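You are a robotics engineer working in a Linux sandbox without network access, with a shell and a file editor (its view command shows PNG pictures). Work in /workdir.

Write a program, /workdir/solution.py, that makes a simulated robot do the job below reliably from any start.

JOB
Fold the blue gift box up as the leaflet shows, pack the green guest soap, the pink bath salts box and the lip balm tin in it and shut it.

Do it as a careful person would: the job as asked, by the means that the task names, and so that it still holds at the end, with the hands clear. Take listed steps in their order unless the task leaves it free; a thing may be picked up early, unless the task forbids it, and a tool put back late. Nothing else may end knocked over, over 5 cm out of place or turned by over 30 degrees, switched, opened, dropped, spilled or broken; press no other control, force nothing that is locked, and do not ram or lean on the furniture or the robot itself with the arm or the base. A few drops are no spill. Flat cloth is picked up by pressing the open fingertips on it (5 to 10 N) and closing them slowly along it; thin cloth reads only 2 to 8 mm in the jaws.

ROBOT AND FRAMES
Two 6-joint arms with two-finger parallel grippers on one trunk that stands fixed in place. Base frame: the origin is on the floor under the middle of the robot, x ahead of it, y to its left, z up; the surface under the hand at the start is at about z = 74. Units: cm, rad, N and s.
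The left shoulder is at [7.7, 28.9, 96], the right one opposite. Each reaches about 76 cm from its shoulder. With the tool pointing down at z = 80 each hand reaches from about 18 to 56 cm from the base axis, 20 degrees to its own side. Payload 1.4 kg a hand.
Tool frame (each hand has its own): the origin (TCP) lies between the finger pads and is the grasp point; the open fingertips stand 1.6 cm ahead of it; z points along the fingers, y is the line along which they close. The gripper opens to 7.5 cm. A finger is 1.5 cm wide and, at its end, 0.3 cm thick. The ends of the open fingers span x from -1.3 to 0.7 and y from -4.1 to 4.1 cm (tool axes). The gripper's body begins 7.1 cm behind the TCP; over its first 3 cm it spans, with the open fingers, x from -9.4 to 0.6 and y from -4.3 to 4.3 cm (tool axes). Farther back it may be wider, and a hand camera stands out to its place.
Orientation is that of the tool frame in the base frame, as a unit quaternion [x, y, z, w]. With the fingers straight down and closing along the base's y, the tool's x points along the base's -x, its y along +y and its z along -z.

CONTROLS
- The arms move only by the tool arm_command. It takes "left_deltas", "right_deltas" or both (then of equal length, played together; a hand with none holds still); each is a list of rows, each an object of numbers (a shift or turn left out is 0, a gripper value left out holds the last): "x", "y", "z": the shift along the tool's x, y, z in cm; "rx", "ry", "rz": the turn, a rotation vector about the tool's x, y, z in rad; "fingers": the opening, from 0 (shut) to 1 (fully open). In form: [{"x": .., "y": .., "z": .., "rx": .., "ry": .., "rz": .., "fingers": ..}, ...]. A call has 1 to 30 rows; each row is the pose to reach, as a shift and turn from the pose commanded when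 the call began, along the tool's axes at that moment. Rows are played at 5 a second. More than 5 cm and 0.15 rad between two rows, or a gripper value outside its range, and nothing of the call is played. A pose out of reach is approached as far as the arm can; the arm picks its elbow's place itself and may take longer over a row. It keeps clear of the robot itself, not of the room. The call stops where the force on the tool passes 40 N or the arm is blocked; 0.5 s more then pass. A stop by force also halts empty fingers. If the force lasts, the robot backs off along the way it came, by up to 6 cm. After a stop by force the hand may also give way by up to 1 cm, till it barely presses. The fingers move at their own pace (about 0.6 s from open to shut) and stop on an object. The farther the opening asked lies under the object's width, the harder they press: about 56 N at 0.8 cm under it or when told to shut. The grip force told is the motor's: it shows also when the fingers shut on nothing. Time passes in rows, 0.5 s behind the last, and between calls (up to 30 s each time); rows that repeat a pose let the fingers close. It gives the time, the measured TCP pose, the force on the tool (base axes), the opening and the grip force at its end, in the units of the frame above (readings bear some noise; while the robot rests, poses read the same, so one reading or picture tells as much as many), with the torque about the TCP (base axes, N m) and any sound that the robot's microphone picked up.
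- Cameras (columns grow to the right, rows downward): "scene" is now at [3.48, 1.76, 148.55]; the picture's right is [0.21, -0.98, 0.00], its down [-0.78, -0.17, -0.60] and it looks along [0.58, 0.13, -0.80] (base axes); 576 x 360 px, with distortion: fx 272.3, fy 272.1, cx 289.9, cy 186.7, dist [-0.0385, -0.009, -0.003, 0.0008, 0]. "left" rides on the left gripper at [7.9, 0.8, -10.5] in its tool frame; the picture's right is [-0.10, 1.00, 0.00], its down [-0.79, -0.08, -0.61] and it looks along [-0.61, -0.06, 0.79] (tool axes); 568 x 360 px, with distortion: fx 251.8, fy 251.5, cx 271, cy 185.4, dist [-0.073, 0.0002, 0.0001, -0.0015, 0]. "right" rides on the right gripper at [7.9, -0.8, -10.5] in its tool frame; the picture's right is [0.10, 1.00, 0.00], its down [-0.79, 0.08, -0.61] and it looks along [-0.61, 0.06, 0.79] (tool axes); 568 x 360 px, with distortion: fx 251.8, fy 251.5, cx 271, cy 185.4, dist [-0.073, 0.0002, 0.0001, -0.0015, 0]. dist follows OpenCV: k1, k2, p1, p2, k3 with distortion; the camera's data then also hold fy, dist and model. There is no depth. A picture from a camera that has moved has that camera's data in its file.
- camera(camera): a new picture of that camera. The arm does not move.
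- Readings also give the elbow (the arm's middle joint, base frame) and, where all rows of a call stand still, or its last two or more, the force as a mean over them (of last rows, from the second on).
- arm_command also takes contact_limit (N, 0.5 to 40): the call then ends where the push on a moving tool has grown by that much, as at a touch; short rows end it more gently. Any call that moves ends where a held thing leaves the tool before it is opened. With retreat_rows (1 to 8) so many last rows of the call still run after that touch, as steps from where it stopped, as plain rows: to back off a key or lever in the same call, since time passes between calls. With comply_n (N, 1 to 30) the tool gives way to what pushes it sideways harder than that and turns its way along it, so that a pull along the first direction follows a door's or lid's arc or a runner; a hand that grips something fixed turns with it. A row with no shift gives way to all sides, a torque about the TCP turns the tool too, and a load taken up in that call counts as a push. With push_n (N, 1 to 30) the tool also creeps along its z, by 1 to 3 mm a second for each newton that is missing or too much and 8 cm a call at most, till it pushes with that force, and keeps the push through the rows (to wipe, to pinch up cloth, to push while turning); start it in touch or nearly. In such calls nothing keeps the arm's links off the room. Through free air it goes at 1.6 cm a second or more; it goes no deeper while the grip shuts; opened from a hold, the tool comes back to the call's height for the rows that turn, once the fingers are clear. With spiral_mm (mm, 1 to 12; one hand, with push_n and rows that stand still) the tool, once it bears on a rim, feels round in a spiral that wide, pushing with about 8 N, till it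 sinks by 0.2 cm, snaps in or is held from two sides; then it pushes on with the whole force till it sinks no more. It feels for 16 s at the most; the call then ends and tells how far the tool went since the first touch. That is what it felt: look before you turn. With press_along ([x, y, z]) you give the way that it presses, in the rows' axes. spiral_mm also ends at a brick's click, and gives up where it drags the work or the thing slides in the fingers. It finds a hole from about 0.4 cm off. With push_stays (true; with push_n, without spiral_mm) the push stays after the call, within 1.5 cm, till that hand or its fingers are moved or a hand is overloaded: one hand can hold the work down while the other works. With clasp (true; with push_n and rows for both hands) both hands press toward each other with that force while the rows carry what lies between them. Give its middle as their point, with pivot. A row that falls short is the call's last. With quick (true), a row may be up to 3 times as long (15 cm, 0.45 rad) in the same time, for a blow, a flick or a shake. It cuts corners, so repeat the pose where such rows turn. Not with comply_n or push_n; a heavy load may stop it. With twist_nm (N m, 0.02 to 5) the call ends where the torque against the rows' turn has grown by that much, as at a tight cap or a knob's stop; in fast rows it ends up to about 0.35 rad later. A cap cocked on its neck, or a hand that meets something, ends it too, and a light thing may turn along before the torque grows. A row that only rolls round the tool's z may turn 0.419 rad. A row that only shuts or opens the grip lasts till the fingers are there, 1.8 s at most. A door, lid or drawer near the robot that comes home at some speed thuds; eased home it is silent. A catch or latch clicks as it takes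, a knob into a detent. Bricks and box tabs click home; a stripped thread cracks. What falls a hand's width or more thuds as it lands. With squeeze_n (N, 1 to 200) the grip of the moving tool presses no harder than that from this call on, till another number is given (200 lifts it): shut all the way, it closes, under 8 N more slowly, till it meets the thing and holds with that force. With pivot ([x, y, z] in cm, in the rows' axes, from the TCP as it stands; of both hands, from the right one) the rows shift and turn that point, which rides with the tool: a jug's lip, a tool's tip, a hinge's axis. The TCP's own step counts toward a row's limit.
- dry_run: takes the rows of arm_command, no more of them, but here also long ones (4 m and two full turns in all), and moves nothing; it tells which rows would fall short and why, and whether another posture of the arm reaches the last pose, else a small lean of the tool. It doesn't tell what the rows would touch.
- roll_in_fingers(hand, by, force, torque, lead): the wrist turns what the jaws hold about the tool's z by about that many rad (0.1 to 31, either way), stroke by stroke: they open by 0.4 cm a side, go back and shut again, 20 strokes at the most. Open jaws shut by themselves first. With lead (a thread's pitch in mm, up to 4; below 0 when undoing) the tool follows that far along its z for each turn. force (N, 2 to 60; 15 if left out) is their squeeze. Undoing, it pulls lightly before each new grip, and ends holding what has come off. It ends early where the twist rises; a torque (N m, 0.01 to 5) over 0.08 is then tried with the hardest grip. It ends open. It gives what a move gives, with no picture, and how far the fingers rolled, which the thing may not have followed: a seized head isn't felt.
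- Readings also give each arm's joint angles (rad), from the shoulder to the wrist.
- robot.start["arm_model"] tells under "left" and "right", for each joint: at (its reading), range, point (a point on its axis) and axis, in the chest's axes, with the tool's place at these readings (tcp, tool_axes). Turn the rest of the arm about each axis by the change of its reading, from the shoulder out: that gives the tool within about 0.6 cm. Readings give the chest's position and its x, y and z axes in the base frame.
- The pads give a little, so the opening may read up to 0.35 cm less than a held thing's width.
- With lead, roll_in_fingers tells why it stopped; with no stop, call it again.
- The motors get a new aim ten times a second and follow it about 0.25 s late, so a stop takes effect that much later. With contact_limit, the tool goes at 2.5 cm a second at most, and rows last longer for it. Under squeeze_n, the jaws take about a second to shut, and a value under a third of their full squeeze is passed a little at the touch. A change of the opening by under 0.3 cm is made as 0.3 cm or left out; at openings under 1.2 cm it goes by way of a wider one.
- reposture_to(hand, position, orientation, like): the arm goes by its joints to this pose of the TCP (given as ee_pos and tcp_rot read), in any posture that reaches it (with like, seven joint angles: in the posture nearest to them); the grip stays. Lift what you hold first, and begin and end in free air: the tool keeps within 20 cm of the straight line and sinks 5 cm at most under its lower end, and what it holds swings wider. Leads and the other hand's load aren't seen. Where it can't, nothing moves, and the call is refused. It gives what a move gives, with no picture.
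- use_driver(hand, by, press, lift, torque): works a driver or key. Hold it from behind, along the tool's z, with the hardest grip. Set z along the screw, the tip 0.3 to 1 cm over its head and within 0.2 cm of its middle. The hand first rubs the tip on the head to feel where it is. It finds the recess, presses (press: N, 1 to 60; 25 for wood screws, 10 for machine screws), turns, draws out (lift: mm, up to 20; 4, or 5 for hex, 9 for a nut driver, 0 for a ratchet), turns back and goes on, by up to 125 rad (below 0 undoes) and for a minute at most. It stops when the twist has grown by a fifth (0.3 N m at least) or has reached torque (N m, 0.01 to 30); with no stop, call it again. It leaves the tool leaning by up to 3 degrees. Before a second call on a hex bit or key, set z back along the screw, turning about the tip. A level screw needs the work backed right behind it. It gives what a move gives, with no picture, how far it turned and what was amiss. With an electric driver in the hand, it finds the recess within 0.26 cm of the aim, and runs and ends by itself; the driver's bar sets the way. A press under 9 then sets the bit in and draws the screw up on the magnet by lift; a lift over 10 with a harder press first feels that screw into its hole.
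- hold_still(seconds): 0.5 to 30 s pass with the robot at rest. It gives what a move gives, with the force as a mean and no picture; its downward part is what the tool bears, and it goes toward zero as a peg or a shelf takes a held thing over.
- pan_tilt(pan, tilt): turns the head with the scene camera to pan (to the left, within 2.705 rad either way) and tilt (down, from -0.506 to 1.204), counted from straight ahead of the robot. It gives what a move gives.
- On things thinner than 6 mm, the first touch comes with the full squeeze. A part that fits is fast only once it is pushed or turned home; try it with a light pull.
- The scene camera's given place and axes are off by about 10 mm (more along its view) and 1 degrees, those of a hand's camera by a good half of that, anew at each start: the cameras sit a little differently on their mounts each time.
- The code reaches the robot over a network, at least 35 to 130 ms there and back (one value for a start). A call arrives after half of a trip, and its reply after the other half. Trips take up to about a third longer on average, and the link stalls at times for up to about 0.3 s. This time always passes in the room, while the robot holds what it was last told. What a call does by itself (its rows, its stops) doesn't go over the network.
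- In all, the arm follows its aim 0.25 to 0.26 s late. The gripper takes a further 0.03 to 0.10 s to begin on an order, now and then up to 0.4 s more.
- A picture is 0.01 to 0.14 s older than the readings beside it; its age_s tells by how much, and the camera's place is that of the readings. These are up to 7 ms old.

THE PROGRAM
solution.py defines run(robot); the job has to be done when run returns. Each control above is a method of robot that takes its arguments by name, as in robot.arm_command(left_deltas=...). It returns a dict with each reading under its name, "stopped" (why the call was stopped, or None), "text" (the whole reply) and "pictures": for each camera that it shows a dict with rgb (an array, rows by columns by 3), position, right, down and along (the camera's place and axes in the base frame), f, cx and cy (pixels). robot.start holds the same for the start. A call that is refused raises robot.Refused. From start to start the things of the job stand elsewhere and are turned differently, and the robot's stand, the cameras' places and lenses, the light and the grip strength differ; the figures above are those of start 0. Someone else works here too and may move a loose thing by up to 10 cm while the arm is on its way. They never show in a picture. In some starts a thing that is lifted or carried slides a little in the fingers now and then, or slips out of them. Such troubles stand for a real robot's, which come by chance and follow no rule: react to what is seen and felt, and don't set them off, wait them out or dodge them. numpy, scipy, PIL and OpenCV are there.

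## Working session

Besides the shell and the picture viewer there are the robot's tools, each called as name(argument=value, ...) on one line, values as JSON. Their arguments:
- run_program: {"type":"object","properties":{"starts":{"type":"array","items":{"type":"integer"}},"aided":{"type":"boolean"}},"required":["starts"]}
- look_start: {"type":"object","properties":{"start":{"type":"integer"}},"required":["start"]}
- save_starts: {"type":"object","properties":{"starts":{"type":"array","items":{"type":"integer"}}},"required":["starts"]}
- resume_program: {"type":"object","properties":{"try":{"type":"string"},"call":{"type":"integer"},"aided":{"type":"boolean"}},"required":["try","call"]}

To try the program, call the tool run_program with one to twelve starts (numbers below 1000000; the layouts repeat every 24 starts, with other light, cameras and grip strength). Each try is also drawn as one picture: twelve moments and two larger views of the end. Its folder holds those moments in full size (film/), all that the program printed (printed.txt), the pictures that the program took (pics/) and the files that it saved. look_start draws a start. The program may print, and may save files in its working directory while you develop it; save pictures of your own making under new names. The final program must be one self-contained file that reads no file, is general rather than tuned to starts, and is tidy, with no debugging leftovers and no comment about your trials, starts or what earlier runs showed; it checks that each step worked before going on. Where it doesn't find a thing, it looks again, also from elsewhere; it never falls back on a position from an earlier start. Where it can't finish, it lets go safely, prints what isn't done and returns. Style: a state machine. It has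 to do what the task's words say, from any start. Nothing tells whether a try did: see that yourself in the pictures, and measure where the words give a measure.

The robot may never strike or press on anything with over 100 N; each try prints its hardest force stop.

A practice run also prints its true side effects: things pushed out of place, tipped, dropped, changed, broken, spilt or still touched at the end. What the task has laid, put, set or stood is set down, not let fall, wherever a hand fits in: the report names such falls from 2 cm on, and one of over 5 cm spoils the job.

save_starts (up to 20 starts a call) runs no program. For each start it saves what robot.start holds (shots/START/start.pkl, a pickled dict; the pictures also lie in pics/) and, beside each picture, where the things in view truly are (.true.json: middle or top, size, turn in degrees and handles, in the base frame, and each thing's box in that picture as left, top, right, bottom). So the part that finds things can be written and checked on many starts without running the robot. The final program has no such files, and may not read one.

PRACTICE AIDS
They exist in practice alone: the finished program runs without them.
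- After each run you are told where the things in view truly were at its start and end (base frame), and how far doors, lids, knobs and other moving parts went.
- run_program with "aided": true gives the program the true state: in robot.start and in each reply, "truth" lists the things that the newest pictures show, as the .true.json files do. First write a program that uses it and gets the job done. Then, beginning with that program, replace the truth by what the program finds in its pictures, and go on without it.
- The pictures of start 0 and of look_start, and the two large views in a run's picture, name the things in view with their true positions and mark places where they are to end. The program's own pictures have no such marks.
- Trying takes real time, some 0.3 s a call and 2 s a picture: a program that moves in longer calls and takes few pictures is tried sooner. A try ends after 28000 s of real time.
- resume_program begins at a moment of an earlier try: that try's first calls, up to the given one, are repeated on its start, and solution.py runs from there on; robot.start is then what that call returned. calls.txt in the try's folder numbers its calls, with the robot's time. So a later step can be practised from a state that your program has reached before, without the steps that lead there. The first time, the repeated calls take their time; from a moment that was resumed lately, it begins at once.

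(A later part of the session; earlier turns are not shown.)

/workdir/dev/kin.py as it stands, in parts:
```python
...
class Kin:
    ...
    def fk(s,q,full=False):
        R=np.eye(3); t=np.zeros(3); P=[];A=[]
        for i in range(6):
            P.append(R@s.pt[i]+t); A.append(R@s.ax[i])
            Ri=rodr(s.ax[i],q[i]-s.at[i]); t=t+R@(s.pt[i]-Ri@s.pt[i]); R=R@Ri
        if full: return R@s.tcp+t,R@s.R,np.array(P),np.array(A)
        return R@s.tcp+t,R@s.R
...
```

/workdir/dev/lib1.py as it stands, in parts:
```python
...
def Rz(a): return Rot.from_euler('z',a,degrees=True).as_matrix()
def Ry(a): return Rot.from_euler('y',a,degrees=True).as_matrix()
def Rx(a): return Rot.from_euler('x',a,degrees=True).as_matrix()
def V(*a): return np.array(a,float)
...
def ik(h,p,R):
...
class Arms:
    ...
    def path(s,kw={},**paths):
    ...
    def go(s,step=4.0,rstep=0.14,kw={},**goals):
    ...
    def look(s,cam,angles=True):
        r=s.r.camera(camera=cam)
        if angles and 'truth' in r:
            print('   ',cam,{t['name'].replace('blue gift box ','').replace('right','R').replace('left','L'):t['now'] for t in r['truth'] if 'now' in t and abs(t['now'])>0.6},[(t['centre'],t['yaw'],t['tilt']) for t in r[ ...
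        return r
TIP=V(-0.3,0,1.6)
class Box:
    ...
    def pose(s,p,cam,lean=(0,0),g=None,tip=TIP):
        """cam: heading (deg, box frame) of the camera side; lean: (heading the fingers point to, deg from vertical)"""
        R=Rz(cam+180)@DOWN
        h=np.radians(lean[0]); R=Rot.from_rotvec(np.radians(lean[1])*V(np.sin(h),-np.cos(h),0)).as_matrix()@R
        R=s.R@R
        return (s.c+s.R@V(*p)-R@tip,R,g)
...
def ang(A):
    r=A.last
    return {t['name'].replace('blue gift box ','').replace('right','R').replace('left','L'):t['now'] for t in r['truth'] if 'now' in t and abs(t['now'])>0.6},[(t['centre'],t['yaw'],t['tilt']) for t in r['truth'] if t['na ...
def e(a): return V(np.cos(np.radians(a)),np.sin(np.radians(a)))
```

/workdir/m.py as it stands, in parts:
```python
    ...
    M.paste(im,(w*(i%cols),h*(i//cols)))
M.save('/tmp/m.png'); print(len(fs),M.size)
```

```bash
cd /workdir; cat > dev/cam.py <<'E'
import numpy as np, json, cv2
from PIL import Image
def load(f):
    c=json.load(open(f.replace('.png','.json'))); c={k:(np.array(v,float) if isinstance(v,list) else v) for k,v in c.items()}
    c['rgb']=np.array(Image.open(f).convert('RGB')); return c
def proj(c,P):
    Q=(np.asarray(P,float)-c['position'])@np.array([c['right'],c['down'],c['along']]).T
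    z=np.maximum(Q[...,2],1e-3); x=Q[...,0]/z; y=Q[...,1]/z; k1,k2,p1,p2,k3=c['dist']; r=np.minimum(x*x+y*y,2.5); s=1+k1*r+k2*r*r+k3*r**3
    return np.stack([c['f']*(x*s+2*p1*x*y+p2*(r+2*x*x))+c['cx'],c['fy']*(y*s+p1*(r+2*y*y)+2*p2*x*y)+c['cy']],-1)
def rect(c,org,yaw,xr,yr,s,z=74.3):
    X,Y=np.meshgrid(np.arange(xr[0],xr[1],1/s),np.arange(yr[1],yr[0],-1/s)); a=np.radians(yaw)
    P=np.stack([org[0]+X*np.cos(a)-Y*np.sin(a),org[1]+X*np.sin(a)+Y*np.cos(a),0*X+z],-1)
    u=proj(c,P).astype(np.float32); return cv2.remap(c['rgb'],u[...,0],u[...,1],cv2.INTER_CUBIC)
E
python3 - <<'E'
import sys; sys.path.insert(0,'dev')
from cam import *
c=load('runs/005_start9/pics/003_scene.png')
s=26
im=rect(c,(39.8,12.2),-87.7,(-26,26),(-15,33),s)
im=im.copy()
for x in range(-25,26,5):
    cv2.line(im,((x+26)*s,0),((x+26)*s,im.shape[0]),(255,255,255),1); cv2.putText(im,str(x),((x+26)*s+2,12),0,.45,(0,0,0))
for y in range(-15,33,5):
    cv2.line(im,(0,(33-y)*s),(im.shape[1],(33-y)*s),(255,255,255),1); cv2.putText(im,str(y),(2,(33-y)*s-2),0,.45,(0,0,0))
Image.fromarray(im).save('/tmp/m.png')
# hinge table in the box frame, averaged over starts
import collections
D=collections.defaultdict(list)
for n in range(24):
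    T={}
    for k in ['scene','left','right']:
        for t in json.load(open(f'shots/{n}/pics/000_{k}.true.json'))['things']: T[t['name']]=t
    b=T['blue gift box']; o=np.array(b['centre'][:2])
    w=[t for n_,t in T.items() if 'outer wall' in n_ or 'wall top' in n_ or 'inner wall' in n_]
    d=sum((np.array(t['centre'][:2])-o)*(1 if 'right' in t['name'] else -1) for t in w); a=np.arctan2(d[1],d[0])
    R=np.array([[np.cos(a),np.sin(a)],[-np.sin(a),np.cos(a)]])
    for n_,t in T.items():
        if 'pivot' in t:
            m=np.array([-1,1]) if 'left' in n_ else 1
            D[n_.replace('blue gift box ','').replace('left ','').replace('right ','')].append(np.r_[m*(R@(t['pivot'][:2]-o)),m*(R@(t['centre'][:2]-o)),m*(R@(t.get('handles',[t['centre']])[0][:2]-o))])
for k,v in D.items(): print(k,len(v),np.round(np.mean(v,0),2))
E
```

```text
front ear 44 [ 9.5  -9.13 12.13 -8.92 14.19 -8.54]
front wall 23 [-0.   -5.9  -0.01 -9.02 -0.01 -9.02]
outer wall 43 [ 9.83e+00 -0.00e+00  1.30e+01 -1.00e-02  1.30e+01 -1.00e-02]
wall top 41 [ 1.613e+01  0.000e+00  1.649e+01 -1.000e-02  1.649e+01 -1.000e-02]
inner wall 24 [16.79 -0.   19.9  -0.   22.23  0.  ]
back ear 27 [ 9.48  9.12 12.11  8.91 14.18  8.52]
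back wall 24 [-0.01  5.89 -0.02  9.06 -0.02  9.06]
lid wing 8 [ 8.68 17.78 11.03 18.03 13.31 19.23]
lid 5 [0.000e+00 1.219e+01 1.000e-02 1.794e+01 1.000e-02 1.794e+01]
tuck flap 3 [ 1.000e-02  2.368e+01  1.000e-02  2.651e+01 -2.000e-02  2.850e+01]
```

View /tmp/m.png

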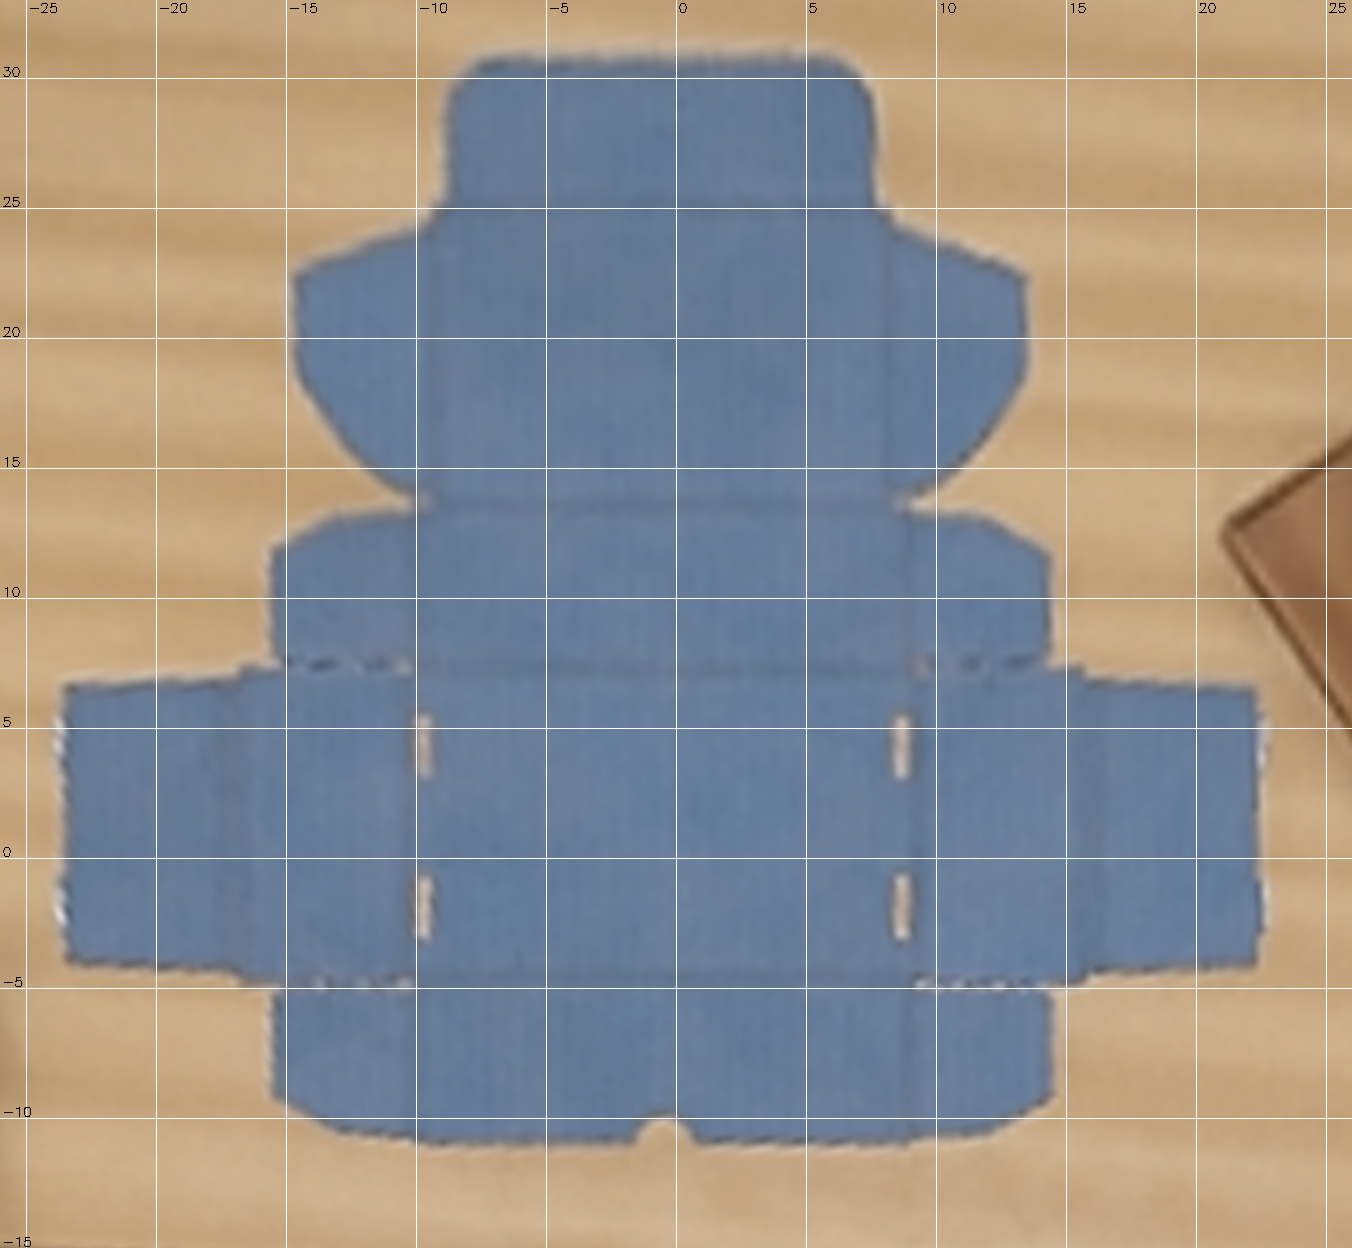

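```bash
cd /workdir; cat > dev/fitk.py <<'E'
import sys,glob; sys.path.insert(0,'dev')
from lib1 import *
from kin import Kin
st=pickle.load(open('shots/9/start.pkl','rb'))
K={h:Kin(st['arm_model'][h]) for h in('left','right')}
D=[];T=[];H=[]
for f in sorted(glob.glob('runs/*/log.pkl')):
    for cmd,r in pickle.load(open(f,'rb')):
        if any('reach' in k for k in r): continue
        for h in cmd:
            qc=ik(h,*cmd[h]); 
            if qc is None: continue
            q=np.array(r[h+'_joint angles'])[[0,1,3,4,5,6]]
            p,R,P,A=K[h].fk(q,True)
            tau=np.array([np.dot(np.cross(A[i],(p-P[i])/100),r[h+'_wrist_force'])+np.dot(A[i],r[h+'_ft_torque']) for i in range(6)])
            D.append(q-qc);T.append(tau);H.append(h)
D=np.array(D);T=np.array(T)
from PIL import ImageDraw
M=Image.new('RGB',(1200,600),'white');d=ImageDraw.Draw(M)
for j in range(6):
    k=np.polyfit(D[:,j],T[:,j],1); print(j,k,np.std(T[:,j]-np.polyval(k,D[:,j])),np.abs(D[:,j]).max(),np.abs(T[:,j]).max())
    ox,oy=200+400*(j%3),150+300*(j//3); sx=180/np.abs(D[:,j]).max(); sy=140/np.abs(T[:,j]).max()
    d.line((ox-190,oy,ox+190,oy),fill='gray');d.line((ox,oy-140,ox,oy+140),fill='gray')
    for a,b,h in zip(D[:,j],T[:,j],H): d.ellipse((ox+a*sx-1,oy-b*sy-1,ox+a*sx+1,oy-b*sy+1),fill='red' if h=='left' else 'blue')
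M.save('/tmp/m.png')
E
python3 dev/fitk.py
```

```text
0 [73.96 -0.11] 0.41110069215791245 0.07493170454003029 5.77582292843729
1 [69.02 -0.15] 0.5840661870900606 0.11025804848930731 8.724307103646685
2 [58.   -0.26] 0.618342528480823 0.07286065111272177 3.9422282102491106
3 [11.32  0.04] 0.25225446868571305 0.17328167660386296 2.155553449365738
4 [10.29 -0.1 ] 0.1484168871357125 0.25002438917231884 2.612299242136478
5 [9.99 0.03] 0.06000201345757307 0.09034249472296613 0.9430509750370489
```

View /tmp/m.png

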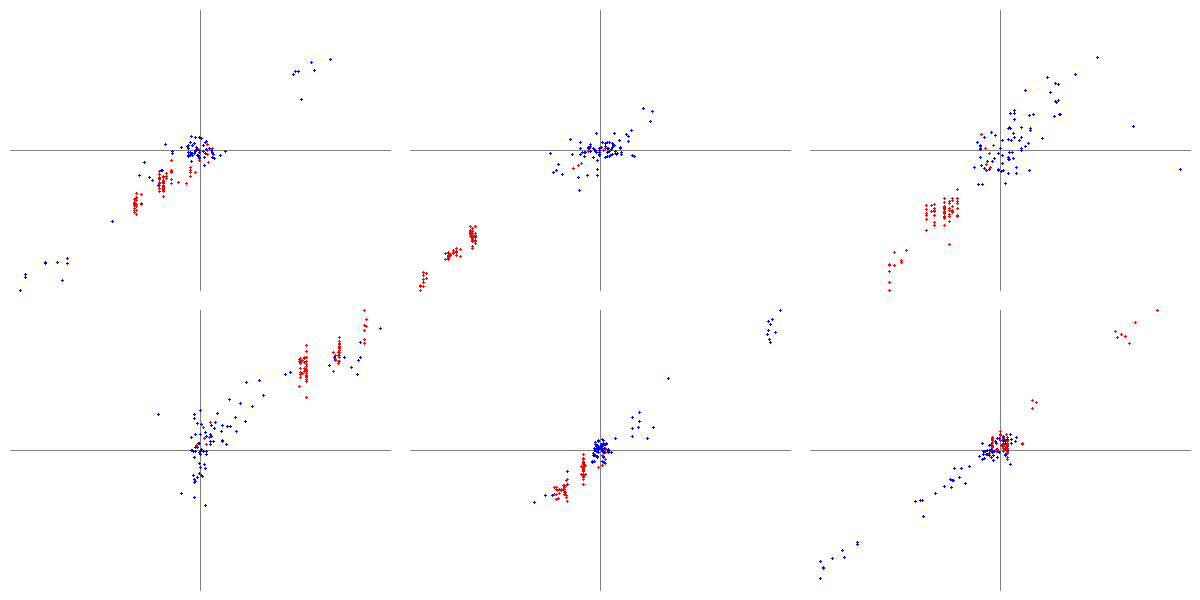

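```bash
cd /workdir; cat >> dev/lib1.py <<'E'
KQ=V(80,80,80,10,10,10)
def fk(h,q):
    s=1 if h=='left' else -1
    A=Rz(np.degrees(-s*q[0])); o=V(6,30*s,96); lat=A[:,1]
    d=lambda a:A@V(np.cos(a),0,np.sin(a))
    a1=np.pi/2-q[1]; a2=np.pi/2-q[1]-q[2]; pit=q[3]-a2
    p2=o+2*d(0); p3=p2+26.4*d(a1); p4=p3+24.5*d(a2)+6*d(a2+np.pi/2); W=p4+7.4*d(-pit)
    B=A@Ry(np.degrees(pit)); C=B@Rz(np.degrees(s*(q[4]-np.pi/2))); D=C@Rx(np.degrees(-s*q[5]))
    R=D@np.array([[0,0,1.],[0,1,0],[-1,0,0]])
    return W+16.63*R[:,2]+4.4*R[:,0],R,np.array([o,p2,p3,p4,W,W]),np.array([V(0,0,-s),lat,lat,lat,s*B[:,2],-s*C[:,0]])
def loaded(h,p,R,F,at):
    """pose to command so that the tool rests at p,R while its point at (tool axes) pushes with F"""
    q=ik(h,p,R)
    if q is None: print('NO IK',h,p); return p,R
    _,_,P,A=fk(h,q); tau=np.cross(A,(p+R@at-P)/100)@F
    return fk(h,q+tau/KQ)[:2]
def _pose(s,h,p,cam,lean=(0,0),g=None,tip=TIP,F=None):
    p,R,g=s.pose(p,cam,lean,g,tip)
    if F is not None: p,R=loaded(h,p,R,s.R@V(*F),tip)
    return p,R,g
Box.P=_pose
E
cat dev/lib1.py > solution.py; cat >> solution.py <<'E'
def run(robot):
    A=Arms(robot); B=Box(robot.start['truth']); A.quiet=True
    robot.pan_tilt(pan=0.1,tilt=1.15)
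    L=lambda z,F=None:B.P('left',(-3,-8.5,z),-90,(0,20),0,F=F)
    A.go(left=L(6),right=B.pose((17,-8,10),-90,(180,20),1))
    A.go(left=L(0.3),step=1.5)
    A.go(left=L(0.3,(0,0,-20)),step=1.5); print(A.last['left_wrist_force'],B.tip(A,'left'),ang(A))
    tip=V(-.1,-3.75,1.6); g=1
    P=lambda x,z,f=(0,0),l=20:B.P('right',(x,-8.5,z),-90,(180,l),g,tip=tip,F=(f[0],0,f[1]))
    def say(*a): print(*a,B.tip(A,'right',tip),A.last['right_wrist_force'],list(ang(A)[0].items()))
    def arc(a,r=4.2,b=0,fr=0,ft=0): return P(*(V(9.5,.15)+r*e(a)+b*e(a-90)),-fr*e(a)+ft*e(a+90))
    A.go(right=P(16,2)); A.go(right=P(16,0.1,(0,-2)),step=.5); say()
    A.go(right=P(15,0.1,(-6,-1.5)),step=.5); A.look('right',0); say()
    for th in (10,20,30,45,60):
        A.go(right=arc(th,5.5,.15,4,2),step=.4); say(th)
    A.go(right=P(16,4),step=1); say('free')
    g=0; tip=V(-.1,0,1.6)
    A.go(right=P(16,.3),step=2)
    A.go(right=P(14,.3),step=1); say('under')
    a0=15
    for top in (60,90,120,150,180,180):
        A.path(right=[arc(a,4.2,.3,0,2) for a in range(a0,top+1,5)]+([arc(175,4.2,.3,0,8)]*5 if top==180 else [])); say(top)
        a0=max(15,top//2-20)
        A.path(right=[arc(a,4.2,.3) for a in range(top,a0,-10)]); say('   back')
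        A.last=robot.hold_still(seconds=20); say('   20s')
    A.look('scene')
E
python3 - <<'E'
import sys; sys.path.insert(0,'/workdir/dev')
from lib1 import *
for h in('left','right'):
    q=V(.3,.5,1.4,.7,1.2,.4); p,R,P,A=fk(h,q); print(ik(h,p,R))
    for i in range(6):
        d=np.zeros(6); d[i]=1e-5; assert np.allclose((fk(h,q+d)[0]-p)/1e-5,np.cross(A[i],p-P[i]),atol=1e-2),i
E
```

```text
[0.3 0.5 1.4 0.7 1.2 0.4]
[0.3 0.5 1.4 0.7 1.2 0.4]
```

run_program(starts=[9], aided=true)

```text
start 9: the program ran to its end; ended at 187 s after 36 calls; force stops 0; side effects: gift box front is still touched; picture: runs/013_start9/film.png
truly, at the start (base frame, cm): blue gift box middle [39.8, 12.2, 74.1], turned -88.0 degrees; green guest soap middle [39.4, -25.8, 75.4], turned 126.0 degrees; blue gift box inside top [40.2, 12.2, 74.3], turned -88.0 degrees; pink bath salts box middle [45.7, -21.2, 75.4], turned 126.0 degrees; lip balm tin middle [51.9, -16.6, 75.3], turned 126.0 degrees; blue gift box front wall middle [30.8, 11.8, 74.1], turned to 0.0 degrees (shut 90.0, open 0.0); blue gift box right inner wall middle [40.6, -7.7, 74.1], turned to 0.0 degrees (shut 90.0, open 0.0); wooden gift tray middle [45.7, -21.2, 74.5], turned 126.0 degrees; blue gift box right front ear middle [31.4, -0.3, 74.1], turned to -0.0 degrees (shut 90.0, open 0.0); blue gift box left front ear middle [30.4, 23.9, 74.1], turned to -0.0 degrees (shut 90.0, open 0.0); blue gift box right wall top middle [40.5, -4.3, 74.1], turned to 0.0 degrees (shut 90.0, open 0.0); blue gift box right outer wall middle [40.3, -0.8, 74.1], turned to -0.0 degrees (shut 90.0, open 0.0); blue gift box left outer wall middle [39.2, 25.2, 74.1], turned to -0.0 degrees (shut 90.0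, open 0.0); blue gift box back wall middle [48.8, 12.6, 74.1], turned to -0.0 degrees (shut 90.0, open 0.0); blue gift box left wall top middle [39.1, 28.7, 74.1], turned to 0.0 degrees (shut 90.0, open 0.0); blue gift box right back ear middle [49.2, 0.5, 74.1], turned to 0.0 degrees (shut 90.0, open 0.0)
truly, at the end (base frame, cm): blue gift box middle [39.8, 12.2, 74.2], turned -88.0 degrees; green guest soap middle [39.4, -25.8, 75.4], turned 126.0 degrees; blue gift box inside top [40.2, 12.2, 74.3], turned -88.0 degrees; pink bath salts box middle [45.7, -21.2, 75.4], turned 126.0 degrees; lip balm tin middle [51.9, -16.6, 75.3], turned 126.0 degrees; blue gift box front wall middle [30.8, 11.8, 74.1], turned to 0.0 degrees (shut 90.0, open 0.0); blue gift box right front ear middle [31.4, -0.3, 74.2], turned to 0.0 degrees (shut 90.0, open 0.0); blue gift box left front ear middle [30.4, 23.9, 74.2], turned to 0.0 degrees (shut 90.0, open 0.0); blue gift box right outer wall middle [40.3, -0.8, 74.2], turned to 0.0 degrees (shut 90.0, open 0.0); blue gift box right wall top middle [40.5, -4.3, 74.2], turned to -0.0 degrees (shut 90.0, open 0.0); blue gift box left outer wall middle [39.2, 25.2, 74.2], turned to 0.0 degrees (shut 90.0, open 0.0); blue gift box right inner wall middle [40.6, -7.7, 74.2], turned to -0.0 degrees (shut 90.0, open 0.0); blue gift box left wall top middle [39.1, 28.7, 74.2], turned to -0.0 degrees (shut 90.0, open 0.0); blue gift box back wall middle [48.8, 12.6, 74.2], turned to -0.0 degrees (shut 90.0, open 0.0); blue gift box left inner wall middle [38.9, 32.1, 74.2], turned to -0.0 degrees (shut 90.0, open 0.0); blue gift box right back ear middle [49.2, 0.5, 74.2], turned to -0.0 degrees (shut 90.0, open 0.0)
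truly, parts that move: blue gift box front wall turns from 90 (shut) to 0 (open) degrees: 0 at the start, 0 to 0 on the way, 0 at the end; blue gift box right inner wall turns from 90 (shut) to 0 (open) degrees: 0 at the start, 0 to 0 on the way, -0 at the end; blue gift box right front ear turns from 90 (shut) to 0 (open) degrees: -0 at the start, -0 to 5.3 on the way, 0 at the end; blue gift box left front ear turns from 90 (shut) to 0 (open) degrees: -0 at the start, -0 to -0 on the way, 0 at the end; blue gift box right wall top turns from 90 (shut) to 0 (open) degrees: 0 at the start, 0 to 0 on the way, -0 at the end; blue gift box right outer wall turns from 90 (shut) to 0 (open) degrees: -0 at the start, -0 to -0 on the way, 0 at the end; blue gift box left outer wall turns from 90 (shut) to 0 (open) degrees: -0 at the start, -0 to -0 on the way, 0 at the end; blue gift box back wall turns from 90 (shut) to 0 (open) degrees: -0 at the start, -0 to -0 on the way, -0 at the end
[0.7, 0.4, 22.0] [-3.23 -8.26  0.26] ({}, [([39.8, 12.2, 74.1], -88.0, 0)])
[16.28 -8.49  0.08] [-0.9, -1.0, 2.8] []
[15.07 -8.64  0.22] [-0.7, -5.8, 2.0] []
10 [15.08 -8.63  0.72] [-1.0, -5.6, -0.4] [('R front ear', 5.3)]
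20 [12.61 -7.83  2.47] [0.5, 1.2, 0.0] []
30 [12.01 -7.63  3.22] [1.1, -0.1, 0.1] []
45 [11.26 -7.89  4.14] [-0.4, -0.6, -1.9] []
60 [10.54 -8.2   4.89] [-1.0, -0.5, -0.2] []
free [15.81 -8.71  3.85] [1.1, 1.3, -0.2] []
under [14.36 -8.61  0.48] [-0.1, -0.9, 0.2] []
60 [10.87 -8.26  3.99] [-0.5, -0.2, -0.1] []
   back [13.49 -8.43  1.5 ] [0.4, 1.4, -0.1] []
   20s [13.55 -8.45  1.45] [0.0, 0.1, -0.2] []
90 [ 8.66 -8.15  4.99] [1.8, 0.4, -1.7] []
   back [13.19 -8.41  2.14] [0.0, 0.4, 1.2] []
   20s [13.27 -8.43  2.1 ] [0.0, 1.1, 0.3] []
120 [ 6.99 -8.34  4.34] [-0.3, -1.1, 0.6] []
   back [12.58 -8.58  3.05] [1.7, 1.2, -1.0] []
   20s [12.62 -8.61  3.02] [-0.2, 0.2, 0.3] []
150 [ 6.07 -8.59  2.29] [-1.0, -0.9, 0.0] []
   back [11.87 -8.57  3.42] [0.7, 0.6, 1.1] []
   20s [11.9  -8.57  3.44] [0.6, 0.7, -0.5] []
180 [ 6.11 -8.66  0.27] [0.0, -1.6, 7.0] []
   back [10.42 -8.56  3.97] [1.1, 0.9, -0.2] []
   20s [10.45 -8.57  3.98] [0.7, 0.6, -0.9] []
180 [ 6.01 -8.75  0.26] [2.0, 0.3, 5.7] []
   back [10.53 -8.74  3.94] [-0.1, 1.5, -0.2] []
   20s [10.55 -8.74  3.95] [1.1, 0.1, 0.0] []
    scene {} [([39.8, 12.2, 74.2], -88.0, 0)]
```

```bash
cd /workdir; cat dev/lib1.py > solution.py; cat >> solution.py <<'E'
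def run(robot):
    A=Arms(robot); B=Box(robot.start['truth']); A.quiet=True
    robot.pan_tilt(pan=0.1,tilt=1.15)
    L=lambda z,F=None:B.P('left',(-3,-8.5,z),-90,(0,20),0,F=F)
    A.go(left=L(6),right=B.pose((17,-8,10),-90,(180,20),1))
    A.go(left=L(0.3),step=1.5)
    A.go(left=L(0.3,(0,0,-22)),step=1.5)
    tip=V(-.1,-3.75,1.6); g=1
    P=lambda x,z,f=(0,0):B.P('right',(x,-8.5,z),-90,(180,l),g,tip=tip,F=(f[0],0,f[1]))
    def arc(a,r=4.2,b=0,fr=0,ft=0): return P(*(V(9.5,.15)+r*e(a)+b*e(a-90)),-fr*e(a)+ft*e(a+90))
    first=True
    for l,N in ((0,5),(10,5),(20,5),(30,5),(45,5),(0,8),(10,8),(20,8),(35,8),(10,3),(30,3)):
        A.go(right=P(16,2)); A.go(right=P(16,0.1,(0,-2)),step=.5); t0=B.tip(A,'right',tip)
        A.go(right=P(15,0.1,(-5,-2)),step=.5)
        if first: A.look('right',0); first=False
        A.go(right=P(15,0.1,(-2,-5)),step=.5); A.go(right=P(15,0.1,(-N,-3)),step=.5); t1=B.tip(A,'right',tip)
        out=[]
        for th in (4,8,12,16,20):
            A.go(right=arc(th,5.5,.15,N,1),step=.4); a=ang(A)[0].get('R front ear',0); t=B.tip(A,'right',tip); out.append((a,round(float(t[2]-5.5*np.sin(np.radians(a))),2)))
        print(l,N,t0,t1,out)
        A.go(right=P(17,3),step=1)
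E
```

```text
(no output)
```

run_program(starts=[9], aided=true)

```text
start 9: the program ran to its end; ended at 166 s after 126 calls; force stops 0; side effects: gift box front is still touched; picture: runs/014_start9/film.png
truly, at the start (base frame, cm): blue gift box middle [39.8, 12.2, 74.1], turned -88.0 degrees; green guest soap middle [39.4, -25.8, 75.4], turned 126.0 degrees; blue gift box inside top [40.2, 12.2, 74.3], turned -88.0 degrees; pink bath salts box middle [45.7, -21.2, 75.4], turned 126.0 degrees; lip balm tin middle [51.9, -16.6, 75.3], turned 126.0 degrees; blue gift box front wall middle [30.8, 11.8, 74.1], turned to 0.0 degrees (shut 90.0, open 0.0); blue gift box right inner wall middle [40.6, -7.7, 74.1], turned to 0.0 degrees (shut 90.0, open 0.0); wooden gift tray middle [45.7, -21.2, 74.5], turned 126.0 degrees; blue gift box right front ear middle [31.4, -0.3, 74.1], turned to -0.0 degrees (shut 90.0, open 0.0); blue gift box left front ear middle [30.4, 23.9, 74.1], turned to -0.0 degrees (shut 90.0, open 0.0); blue gift box right wall top middle [40.5, -4.3, 74.1], turned to 0.0 degrees (shut 90.0, open 0.0); blue gift box right outer wall middle [40.3, -0.8, 74.1], turned to -0.0 degrees (shut 90.0, open 0.0); blue gift box left outer wall middle [39.2, 25.2, 74.1], turned to -0.0 degrees (shut 90.0, open 0.0); blue gift box back wall middle [48.8, 12.6, 74.1], turned to -0.0 degrees (shut 90.0, open 0.0); blue gift box left wall top middle [39.1, 28.7, 74.1], turned to 0.0 degrees (shut 90.0, open 0.0); blue gift box right back ear middle [49.2, 0.5, 74.1], turned to 0.0 degrees (shut 90.0, open 0.0)
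truly, at the end (base frame, cm): blue gift box middle [39.8, 12.2, 74.2], turned -88.0 degrees; green guest soap middle [39.4, -25.8, 75.4], turned 126.0 degrees; blue gift box inside top [40.2, 12.2, 74.3], turned -88.0 degrees; pink bath salts box middle [45.7, -21.2, 75.4], turned 126.0 degrees; lip balm tin middle [51.9, -16.6, 75.3], turned 126.0 degrees; blue gift box front wall middle [30.8, 11.8, 74.1], turned to 0.0 degrees (shut 90.0, open 0.0); blue gift box right front ear middle [31.4, 0.0, 75.2], turned to 23.7 degrees (shut 90.0, open 0.0); blue gift box left front ear middle [30.4, 23.9, 74.2], turned to 0.0 degrees (shut 90.0, open 0.0); blue gift box right outer wall middle [40.3, -0.8, 74.2], turned to 0.0 degrees (shut 90.0, open 0.0); blue gift box right wall top middle [40.5, -4.2, 74.2], turned to -0.0 degrees (shut 90.0, open 0.0); blue gift box right inner wall middle [40.6, -7.7, 74.2], turned to -0.0 degrees (shut 90.0, open 0.0); blue gift box left outer wall middle [39.2, 25.2, 74.2], turned to 0.0 degrees (shut 90.0, open 0.0); blue gift box left wall top middle [39.1, 28.7, 74.2], turned to -0.0 degrees (shut 90.0, open 0.0); blue gift box back wall middle [48.8, 12.6, 74.2], turned to -0.0 degrees (shut 90.0, open 0.0); blue gift box left inner wall middle [38.9, 32.1, 74.2], turned to -0.0 degrees (shut 90.0, open 0.0); blue gift box right back ear middle [49.2, 0.5, 74.2], turned to -0.0 degrees (shut 90.0, open 0.0)
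truly, parts that move: blue gift box front wall turns from 90 (shut) to 0 (open) degrees: 0 at the start, 0 to 0 on the way, 0 at the end; blue gift box right inner wall turns from 90 (shut) to 0 (open) degrees: 0 at the start, 0 to 0 on the way, -0 at the end; blue gift box right front ear turns from 90 (shut) to 0 (open) degrees: -0 at the start, -0.1 to 50.7 on the way, 23.7 at the end; blue gift box left front ear turns from 90 (shut) to 0 (open) degrees: -0 at the start, -0 to -0 on the way, 0 at the end; blue gift box right wall top turns from 90 (shut) to 0 (open) degrees: 0 at the start, 0 to 0 on the way, -0 at the end; blue gift box right outer wall turns from 90 (shut) to 0 (open) degrees: -0 at the start, -0 to -0 on the way, 0 at the end; blue gift box left outer wall turns from 90 (shut) to 0 (open) degrees: -0 at the start, -0 to -0 on the way, 0 at the end; blue gift box back wall turns from 90 (shut) to 0 (open) degrees: -0 at the start, -0 to -0 on the way, -0 at the end
0 5 [15.9  -8.27  0.35] [15.22 -8.29  0.45] [(2.1, 0.41), (3.6, 0.35), (3.9, 0.35), (6.1, 0.38), (9.8, 0.37)]
10 5 [16.1  -8.48  0.12] [15.17 -8.56  0.13] [(0, 0.2), (2.3, 0.21), (6.1, 0.2), (8.6, 0.18), (12.3, 0.18)]
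20 5 [16.15 -8.61  0.06] [15.14 -8.31  0.13] [(0, 0.18), (3.3, 0.17), (6.0, 0.17), (9.6, 0.18), (13.3, 0.15)]
30 5 [16.2  -8.62  0.08] [15.11 -8.57  0.11] [(0, 0.15), (1.8, 0.16), (6.5, 0.17), (8.9, 0.16), (13.5, 0.21)]
45 5 [16.29 -8.64  0.07] [14.95 -8.4   0.33] [(0, 0.45), (0, 1.5), (0, 2.05), (0, 2.28), (0, 2.67)]
0 8 [15.84 -8.35  0.37] [15.06 -8.3   0.45] [(1.2, 0.39), (1.3, 0.43), (2.0, 0.42), (3.4, 0.4), (6.8, 0.38)]
10 8 [16.04 -8.61  0.11] [15.05 -8.6   0.14] [(1.3, 0.09), (2.4, 0.04), (5.4, 0.09), (8.8, 0.1), (11.4, 0.06)]
20 8 [16.26 -8.55  0.05] [14.92 -8.43  0.19] [(4.5, -0.2), (8.2, -0.21), (11.6, -0.22), (14.0, -0.18), (15.0, -0.2)]
35 8 [16.24 -8.67  0.04] [13.06 -8.08  0.61] [(42.2, -1.97), (45.6, -1.89), (48.3, -1.8), (49.3, -1.72), (50.7, -1.61)]
10 3 [16.18 -8.6   0.11] [13.79 -8.11  0.14] [(36.8, -2.84), (38.7, -2.85), (40.6, -2.66), (43.0, -2.52), (44.5, -2.31)]
30 3 [16.26 -8.61  0.05] [13.94 -8.26  0.12] [(27.8, -1.82), (30.3, -1.73), (33.2, -1.61), (35.8, -1.48), (38.0, -1.26)]
```

```bash
cd /workdir; cat dev/lib1.py > solution.py; cat >> solution.py <<'E'
def run(robot):
    A=Arms(robot); B=Box(robot.start['truth']); A.quiet=True
    g=0; tip=V(-.1,0,1.6); l=20
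    P=lambda x,z,f=(0,0):B.P('right',(x,-8.5,z),-90,(180,l),g,tip=tip,F=(f[0],0,f[1]))
    def say(*a): print(*a,B.tip(A,'right',tip),A.last['right_wrist_force'],list(ang(A)[0].items()))
    def arc(a,r=4.2,b=0,fr=0,ft=0): return P(*(V(9.5,.15)+r*e(a)+b*e(a-90)),-fr*e(a)+ft*e(a+90))
    A.go(right=P(18,3)); A.go(right=P(17,.5),step=2)
    A.go(right=P(14,.5),step=1); say('under')
    a0=15
    for top in (75,90,105,120,135,150,165,180):
        A.path(right=[arc(a,4.2,.3,0,1.5) for a in range(a0,top+1,5)]+([arc(175,4.2,.3,0,8)]*5 if top==180 else [])); say(top)
        a0=max(15,top//2-20)
        A.path(right=[arc(a,4.2,.3) for a in range(top,a0,-10)]); say('   back')
    A.last=robot.hold_still(seconds=30); say('   30s')
    A.path(right=[arc(a,4.2,.3,0,1.5) for a in range(a0,top+1,5)]+([arc(175,4.2,.3,0,8)]*5 if top==180 else [])); say(top)
    A.last=robot.hold_still(seconds=30); say('   30s')
    A.path(right=[arc(a,4.2,.3) for a in range(top,a0,-10)]); say('   back')
    A.last=robot.hold_still(seconds=30); say('   30s')
    A.look('scene')
E
```

```text
(no output)
```

resume_program(try="014_start9", call=126, aided=true)

```text
start 9: the program ran to its end; ended at 324 s after 25 calls; force stops 0; side effects: gift box front is still touched; picture: runs/015_start9/film.png
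truly, at the start (base frame, cm): blue gift box middle [39.8, 12.2, 74.1], turned -88.0 degrees; green guest soap middle [39.4, -25.8, 75.4], turned 126.0 degrees; blue gift box inside top [40.2, 12.2, 74.3], turned -88.0 degrees; pink bath salts box middle [45.7, -21.2, 75.4], turned 126.0 degrees; lip balm tin middle [51.9, -16.6, 75.3], turned 126.0 degrees; blue gift box front wall middle [30.8, 11.8, 74.1], turned to 0.0 degrees (shut 90.0, open 0.0); blue gift box right inner wall middle [40.6, -7.7, 74.1], turned to 0.0 degrees (shut 90.0, open 0.0); wooden gift tray middle [45.7, -21.2, 74.5], turned 126.0 degrees; blue gift box right front ear middle [31.4, -0.3, 74.1], turned to -0.0 degrees (shut 90.0, open 0.0); blue gift box left front ear middle [30.4, 23.9, 74.1], turned to -0.0 degrees (shut 90.0, open 0.0); blue gift box right wall top middle [40.5, -4.3, 74.1], turned to 0.0 degrees (shut 90.0, open 0.0); blue gift box right outer wall middle [40.3, -0.8, 74.1], turned to -0.0 degrees (shut 90.0, open 0.0); blue gift box left outer wall middle [39.2, 25.2, 74.1], turned to -0.0 degrees (shut 90.0, open 0.0); blue gift box back wall middle [48.8, 12.6, 74.1], turned to -0.0 degrees (shut 90.0, open 0.0); blue gift box left wall top middle [39.1, 28.7, 74.1], turned to 0.0 degrees (shut 90.0, open 0.0); blue gift box right back ear middle [49.2, 0.5, 74.1], turned to 0.0 degrees (shut 90.0, open 0.0)
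truly, at the end (base frame, cm): blue gift box middle [39.8, 12.2, 74.2], turned -88.0 degrees; green guest soap middle [39.4, -25.8, 75.4], turned 126.0 degrees; blue gift box inside top [40.2, 12.2, 74.3], turned -88.0 degrees; pink bath salts box middle [45.7, -21.2, 75.4], turned 126.0 degrees; lip balm tin middle [51.9, -16.6, 75.3], turned 126.0 degrees; blue gift box right front ear middle [31.3, 3.0, 76.7], turned to 103.8 degrees (shut 90.0, open 0.0); blue gift box front wall middle [30.8, 11.8, 74.1], turned to 0.0 degrees (shut 90.0, open 0.0); blue gift box left front ear middle [30.3, 23.9, 74.2], turned to 0.1 degrees (shut 90.0, open 0.0); blue gift box right outer wall middle [40.3, -0.8, 74.2], turned to 0.0 degrees (shut 90.0, open 0.0); blue gift box right wall top middle [40.5, -4.3, 74.2], turned to -0.0 degrees (shut 90.0, open 0.0); blue gift box left outer wall middle [39.2, 25.2, 74.2], turned to 0.0 degrees (shut 90.0, open 0.0); blue gift box right inner wall middle [40.6, -7.7, 74.2], turned to -0.0 degrees (shut 90.0, open 0.0); blue gift box left wall top middle [39.1, 28.7, 74.2], turned to -0.0 degrees (shut 90.0, open 0.0); blue gift box back wall middle [48.8, 12.6, 74.2], turned to -0.1 degrees (shut 90.0, open 0.0); blue gift box left inner wall middle [38.9, 32.1, 74.2], turned to -0.0 degrees (shut 90.0, open 0.0); blue gift box right back ear middle [49.2, 0.5, 74.2], turned to -0.0 degrees (shut 90.0, open 0.0)
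truly, parts that move: blue gift box front wall turns from 90 (shut) to 0 (open) degrees: 0 at the start, 0 to 0 on the way, 0 at the end; blue gift box right inner wall turns from 90 (shut) to 0 (open) degrees: 0 at the start, 0 to 0 on the way, -0 at the end; blue gift box right front ear turns from 90 (shut) to 0 (open) degrees: -0 at the start, -0.1 to 172 on the way, 103.8 at the end; blue gift box left front ear turns from 90 (shut) to 0 (open) degrees: -0 at the start, -0 to 0.1 on the way, 0.1 at the end; blue gift box right wall top turns from 90 (shut) to 0 (open) degrees: 0 at the start, 0 to 0 on the way, -0 at the end; blue gift box right outer wall turns from 90 (shut) to 0 (open) degrees: -0 at the start, -0 to -0 on the way, 0 at the end; blue gift box left outer wall turns from 90 (shut) to 0 (open) degrees: -0 at the start, -0 to -0 on the way, 0 at the end; blue gift box back wall turns from 90 (shut) to 0 (open) degrees: -0 at the start, -0.1 to -0 on the way, -0.1 at the end
under [14.9  -8.52  0.44] [0.2, -3.6, 0.6] [('R front ear', 20.2)]
75 [10.67 -8.34  4.52] [-1.1, -1.9, -0.5] [('R front ear', 83.3)]
   back [13.51 -8.34  2.17] [-0.8, 0.2, 0.9] [('R front ear', 49.4)]
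90 [ 9.74 -8.28  4.8 ] [-1.9, -0.5, 0.6] [('R front ear', 95.0)]
   back [13.4  -8.3   2.49] [-0.6, 1.4, 1.2] [('R front ear', 51.4)]
105 [ 8.55 -8.26  4.71] [-0.5, -1.0, 0.3] [('R front ear', 109.7)]
   back [13.15 -8.34  2.7 ] [-1.1, 0.0, 1.8] [('R front ear', 54.9)]
120 [ 7.75 -8.26  4.35] [-1.2, -1.4, 0.3] [('R front ear', 120.4)]
   back [12.63 -8.38  3.19] [0.9, 1.8, -0.1] [('R front ear', 61.6)]
135 [ 6.65 -8.28  3.61] [-0.9, -1.8, 0.4] [('R front ear', 135.9)]
   back [12.21 -8.54  3.27] [0.2, 0.2, -0.1] [('R front ear', 70.1)]
150 [ 5.99 -8.22  2.96] [0.1, -0.9, 0.6] [('R front ear', 146.8)]
   back [11.88 -8.41  3.53] [1.8, 0.9, -1.0] [('R front ear', 77.6)]
165 [ 5.56 -8.27  1.77] [-0.3, -0.4, 1.2] [('R front ear', 161.8)]
   back [11.61 -8.48  3.74] [0.6, 0.3, -0.5] [('R front ear', 86.3)]
180 [ 5.61 -8.24  0.86] [0.7, -1.0, 7.6] [('R front ear', 172.0)]
   back [10.63 -8.43  4.27] [0.6, 0.5, 0.3] [('R front ear', 96.7)]
   30s [10.67 -8.43  4.29] [-0.8, 0.0, 0.5] [('R front ear', 96.5)]
180 [ 5.66 -8.26  0.83] [-1.1, -1.7, 7.5] [('R front ear', 172.0)]
   30s [ 5.65 -8.26  0.83] [0.4, -1.4, 8.0] [('R front ear', 172.0)]
   back [10.44 -8.57  4.16] [0.1, 1.3, 0.3] [('R front ear', 103.8)]
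   30s [10.51 -8.51  4.19] [0.1, 0.3, -0.6] [('R front ear', 103.8)]
    scene {'R front ear': 103.8} [([39.8, 12.2, 74.2], -88.0, 0)]
```

```bash
cd /workdir; python3 - <<'E'
import sys; sys.path.insert(0,'dev')
from cam import *
s=2.6; ims=[]
for n in range(24):
    c=load(f'shots/{n}/pics/000_scene.png')
    im=rect(c,(0,0),-90,(-55,55),(10,95),s,74).copy()
    px=lambda x,y:(int((55-y)*s),int((95-x)*s))
    for x in (20,30,40,50,60): cv2.line(im,px(x,55),px(x,-55),(255,255,255),1)
    for y in (0,20,-20): cv2.line(im,px(10,y),px(95,y),(255,255,255),1)
    T={}
    for k in ['scene','left','right']:
        for t in json.load(open(f'shots/{n}/pics/000_{k}.true.json'))['things']: T[t['name']]=t
    t=T['pink bath salts box']; a=np.radians(t['yaw']); R=np.array([[np.cos(a),-np.sin(a)],[np.sin(a),np.cos(a)]])
    cv2.polylines(im,[np.array([px(*(t['centre'][:2]+R@np.array(q))) for q in((6.5,12.5),(-6.5,12.5),(-6.5,-12.5),(6.5,-12.5))])],True,(255,0,0),1)
    cv2.putText(im,str(n),(3,14),0,.5,(255,0,0)); ims.append(im)
Image.fromarray(np.vstack([np.hstack(ims[i:i+6]) for i in range(0,24,6)])).save('/tmp/m.png')
E
```

```text
(no output)
```

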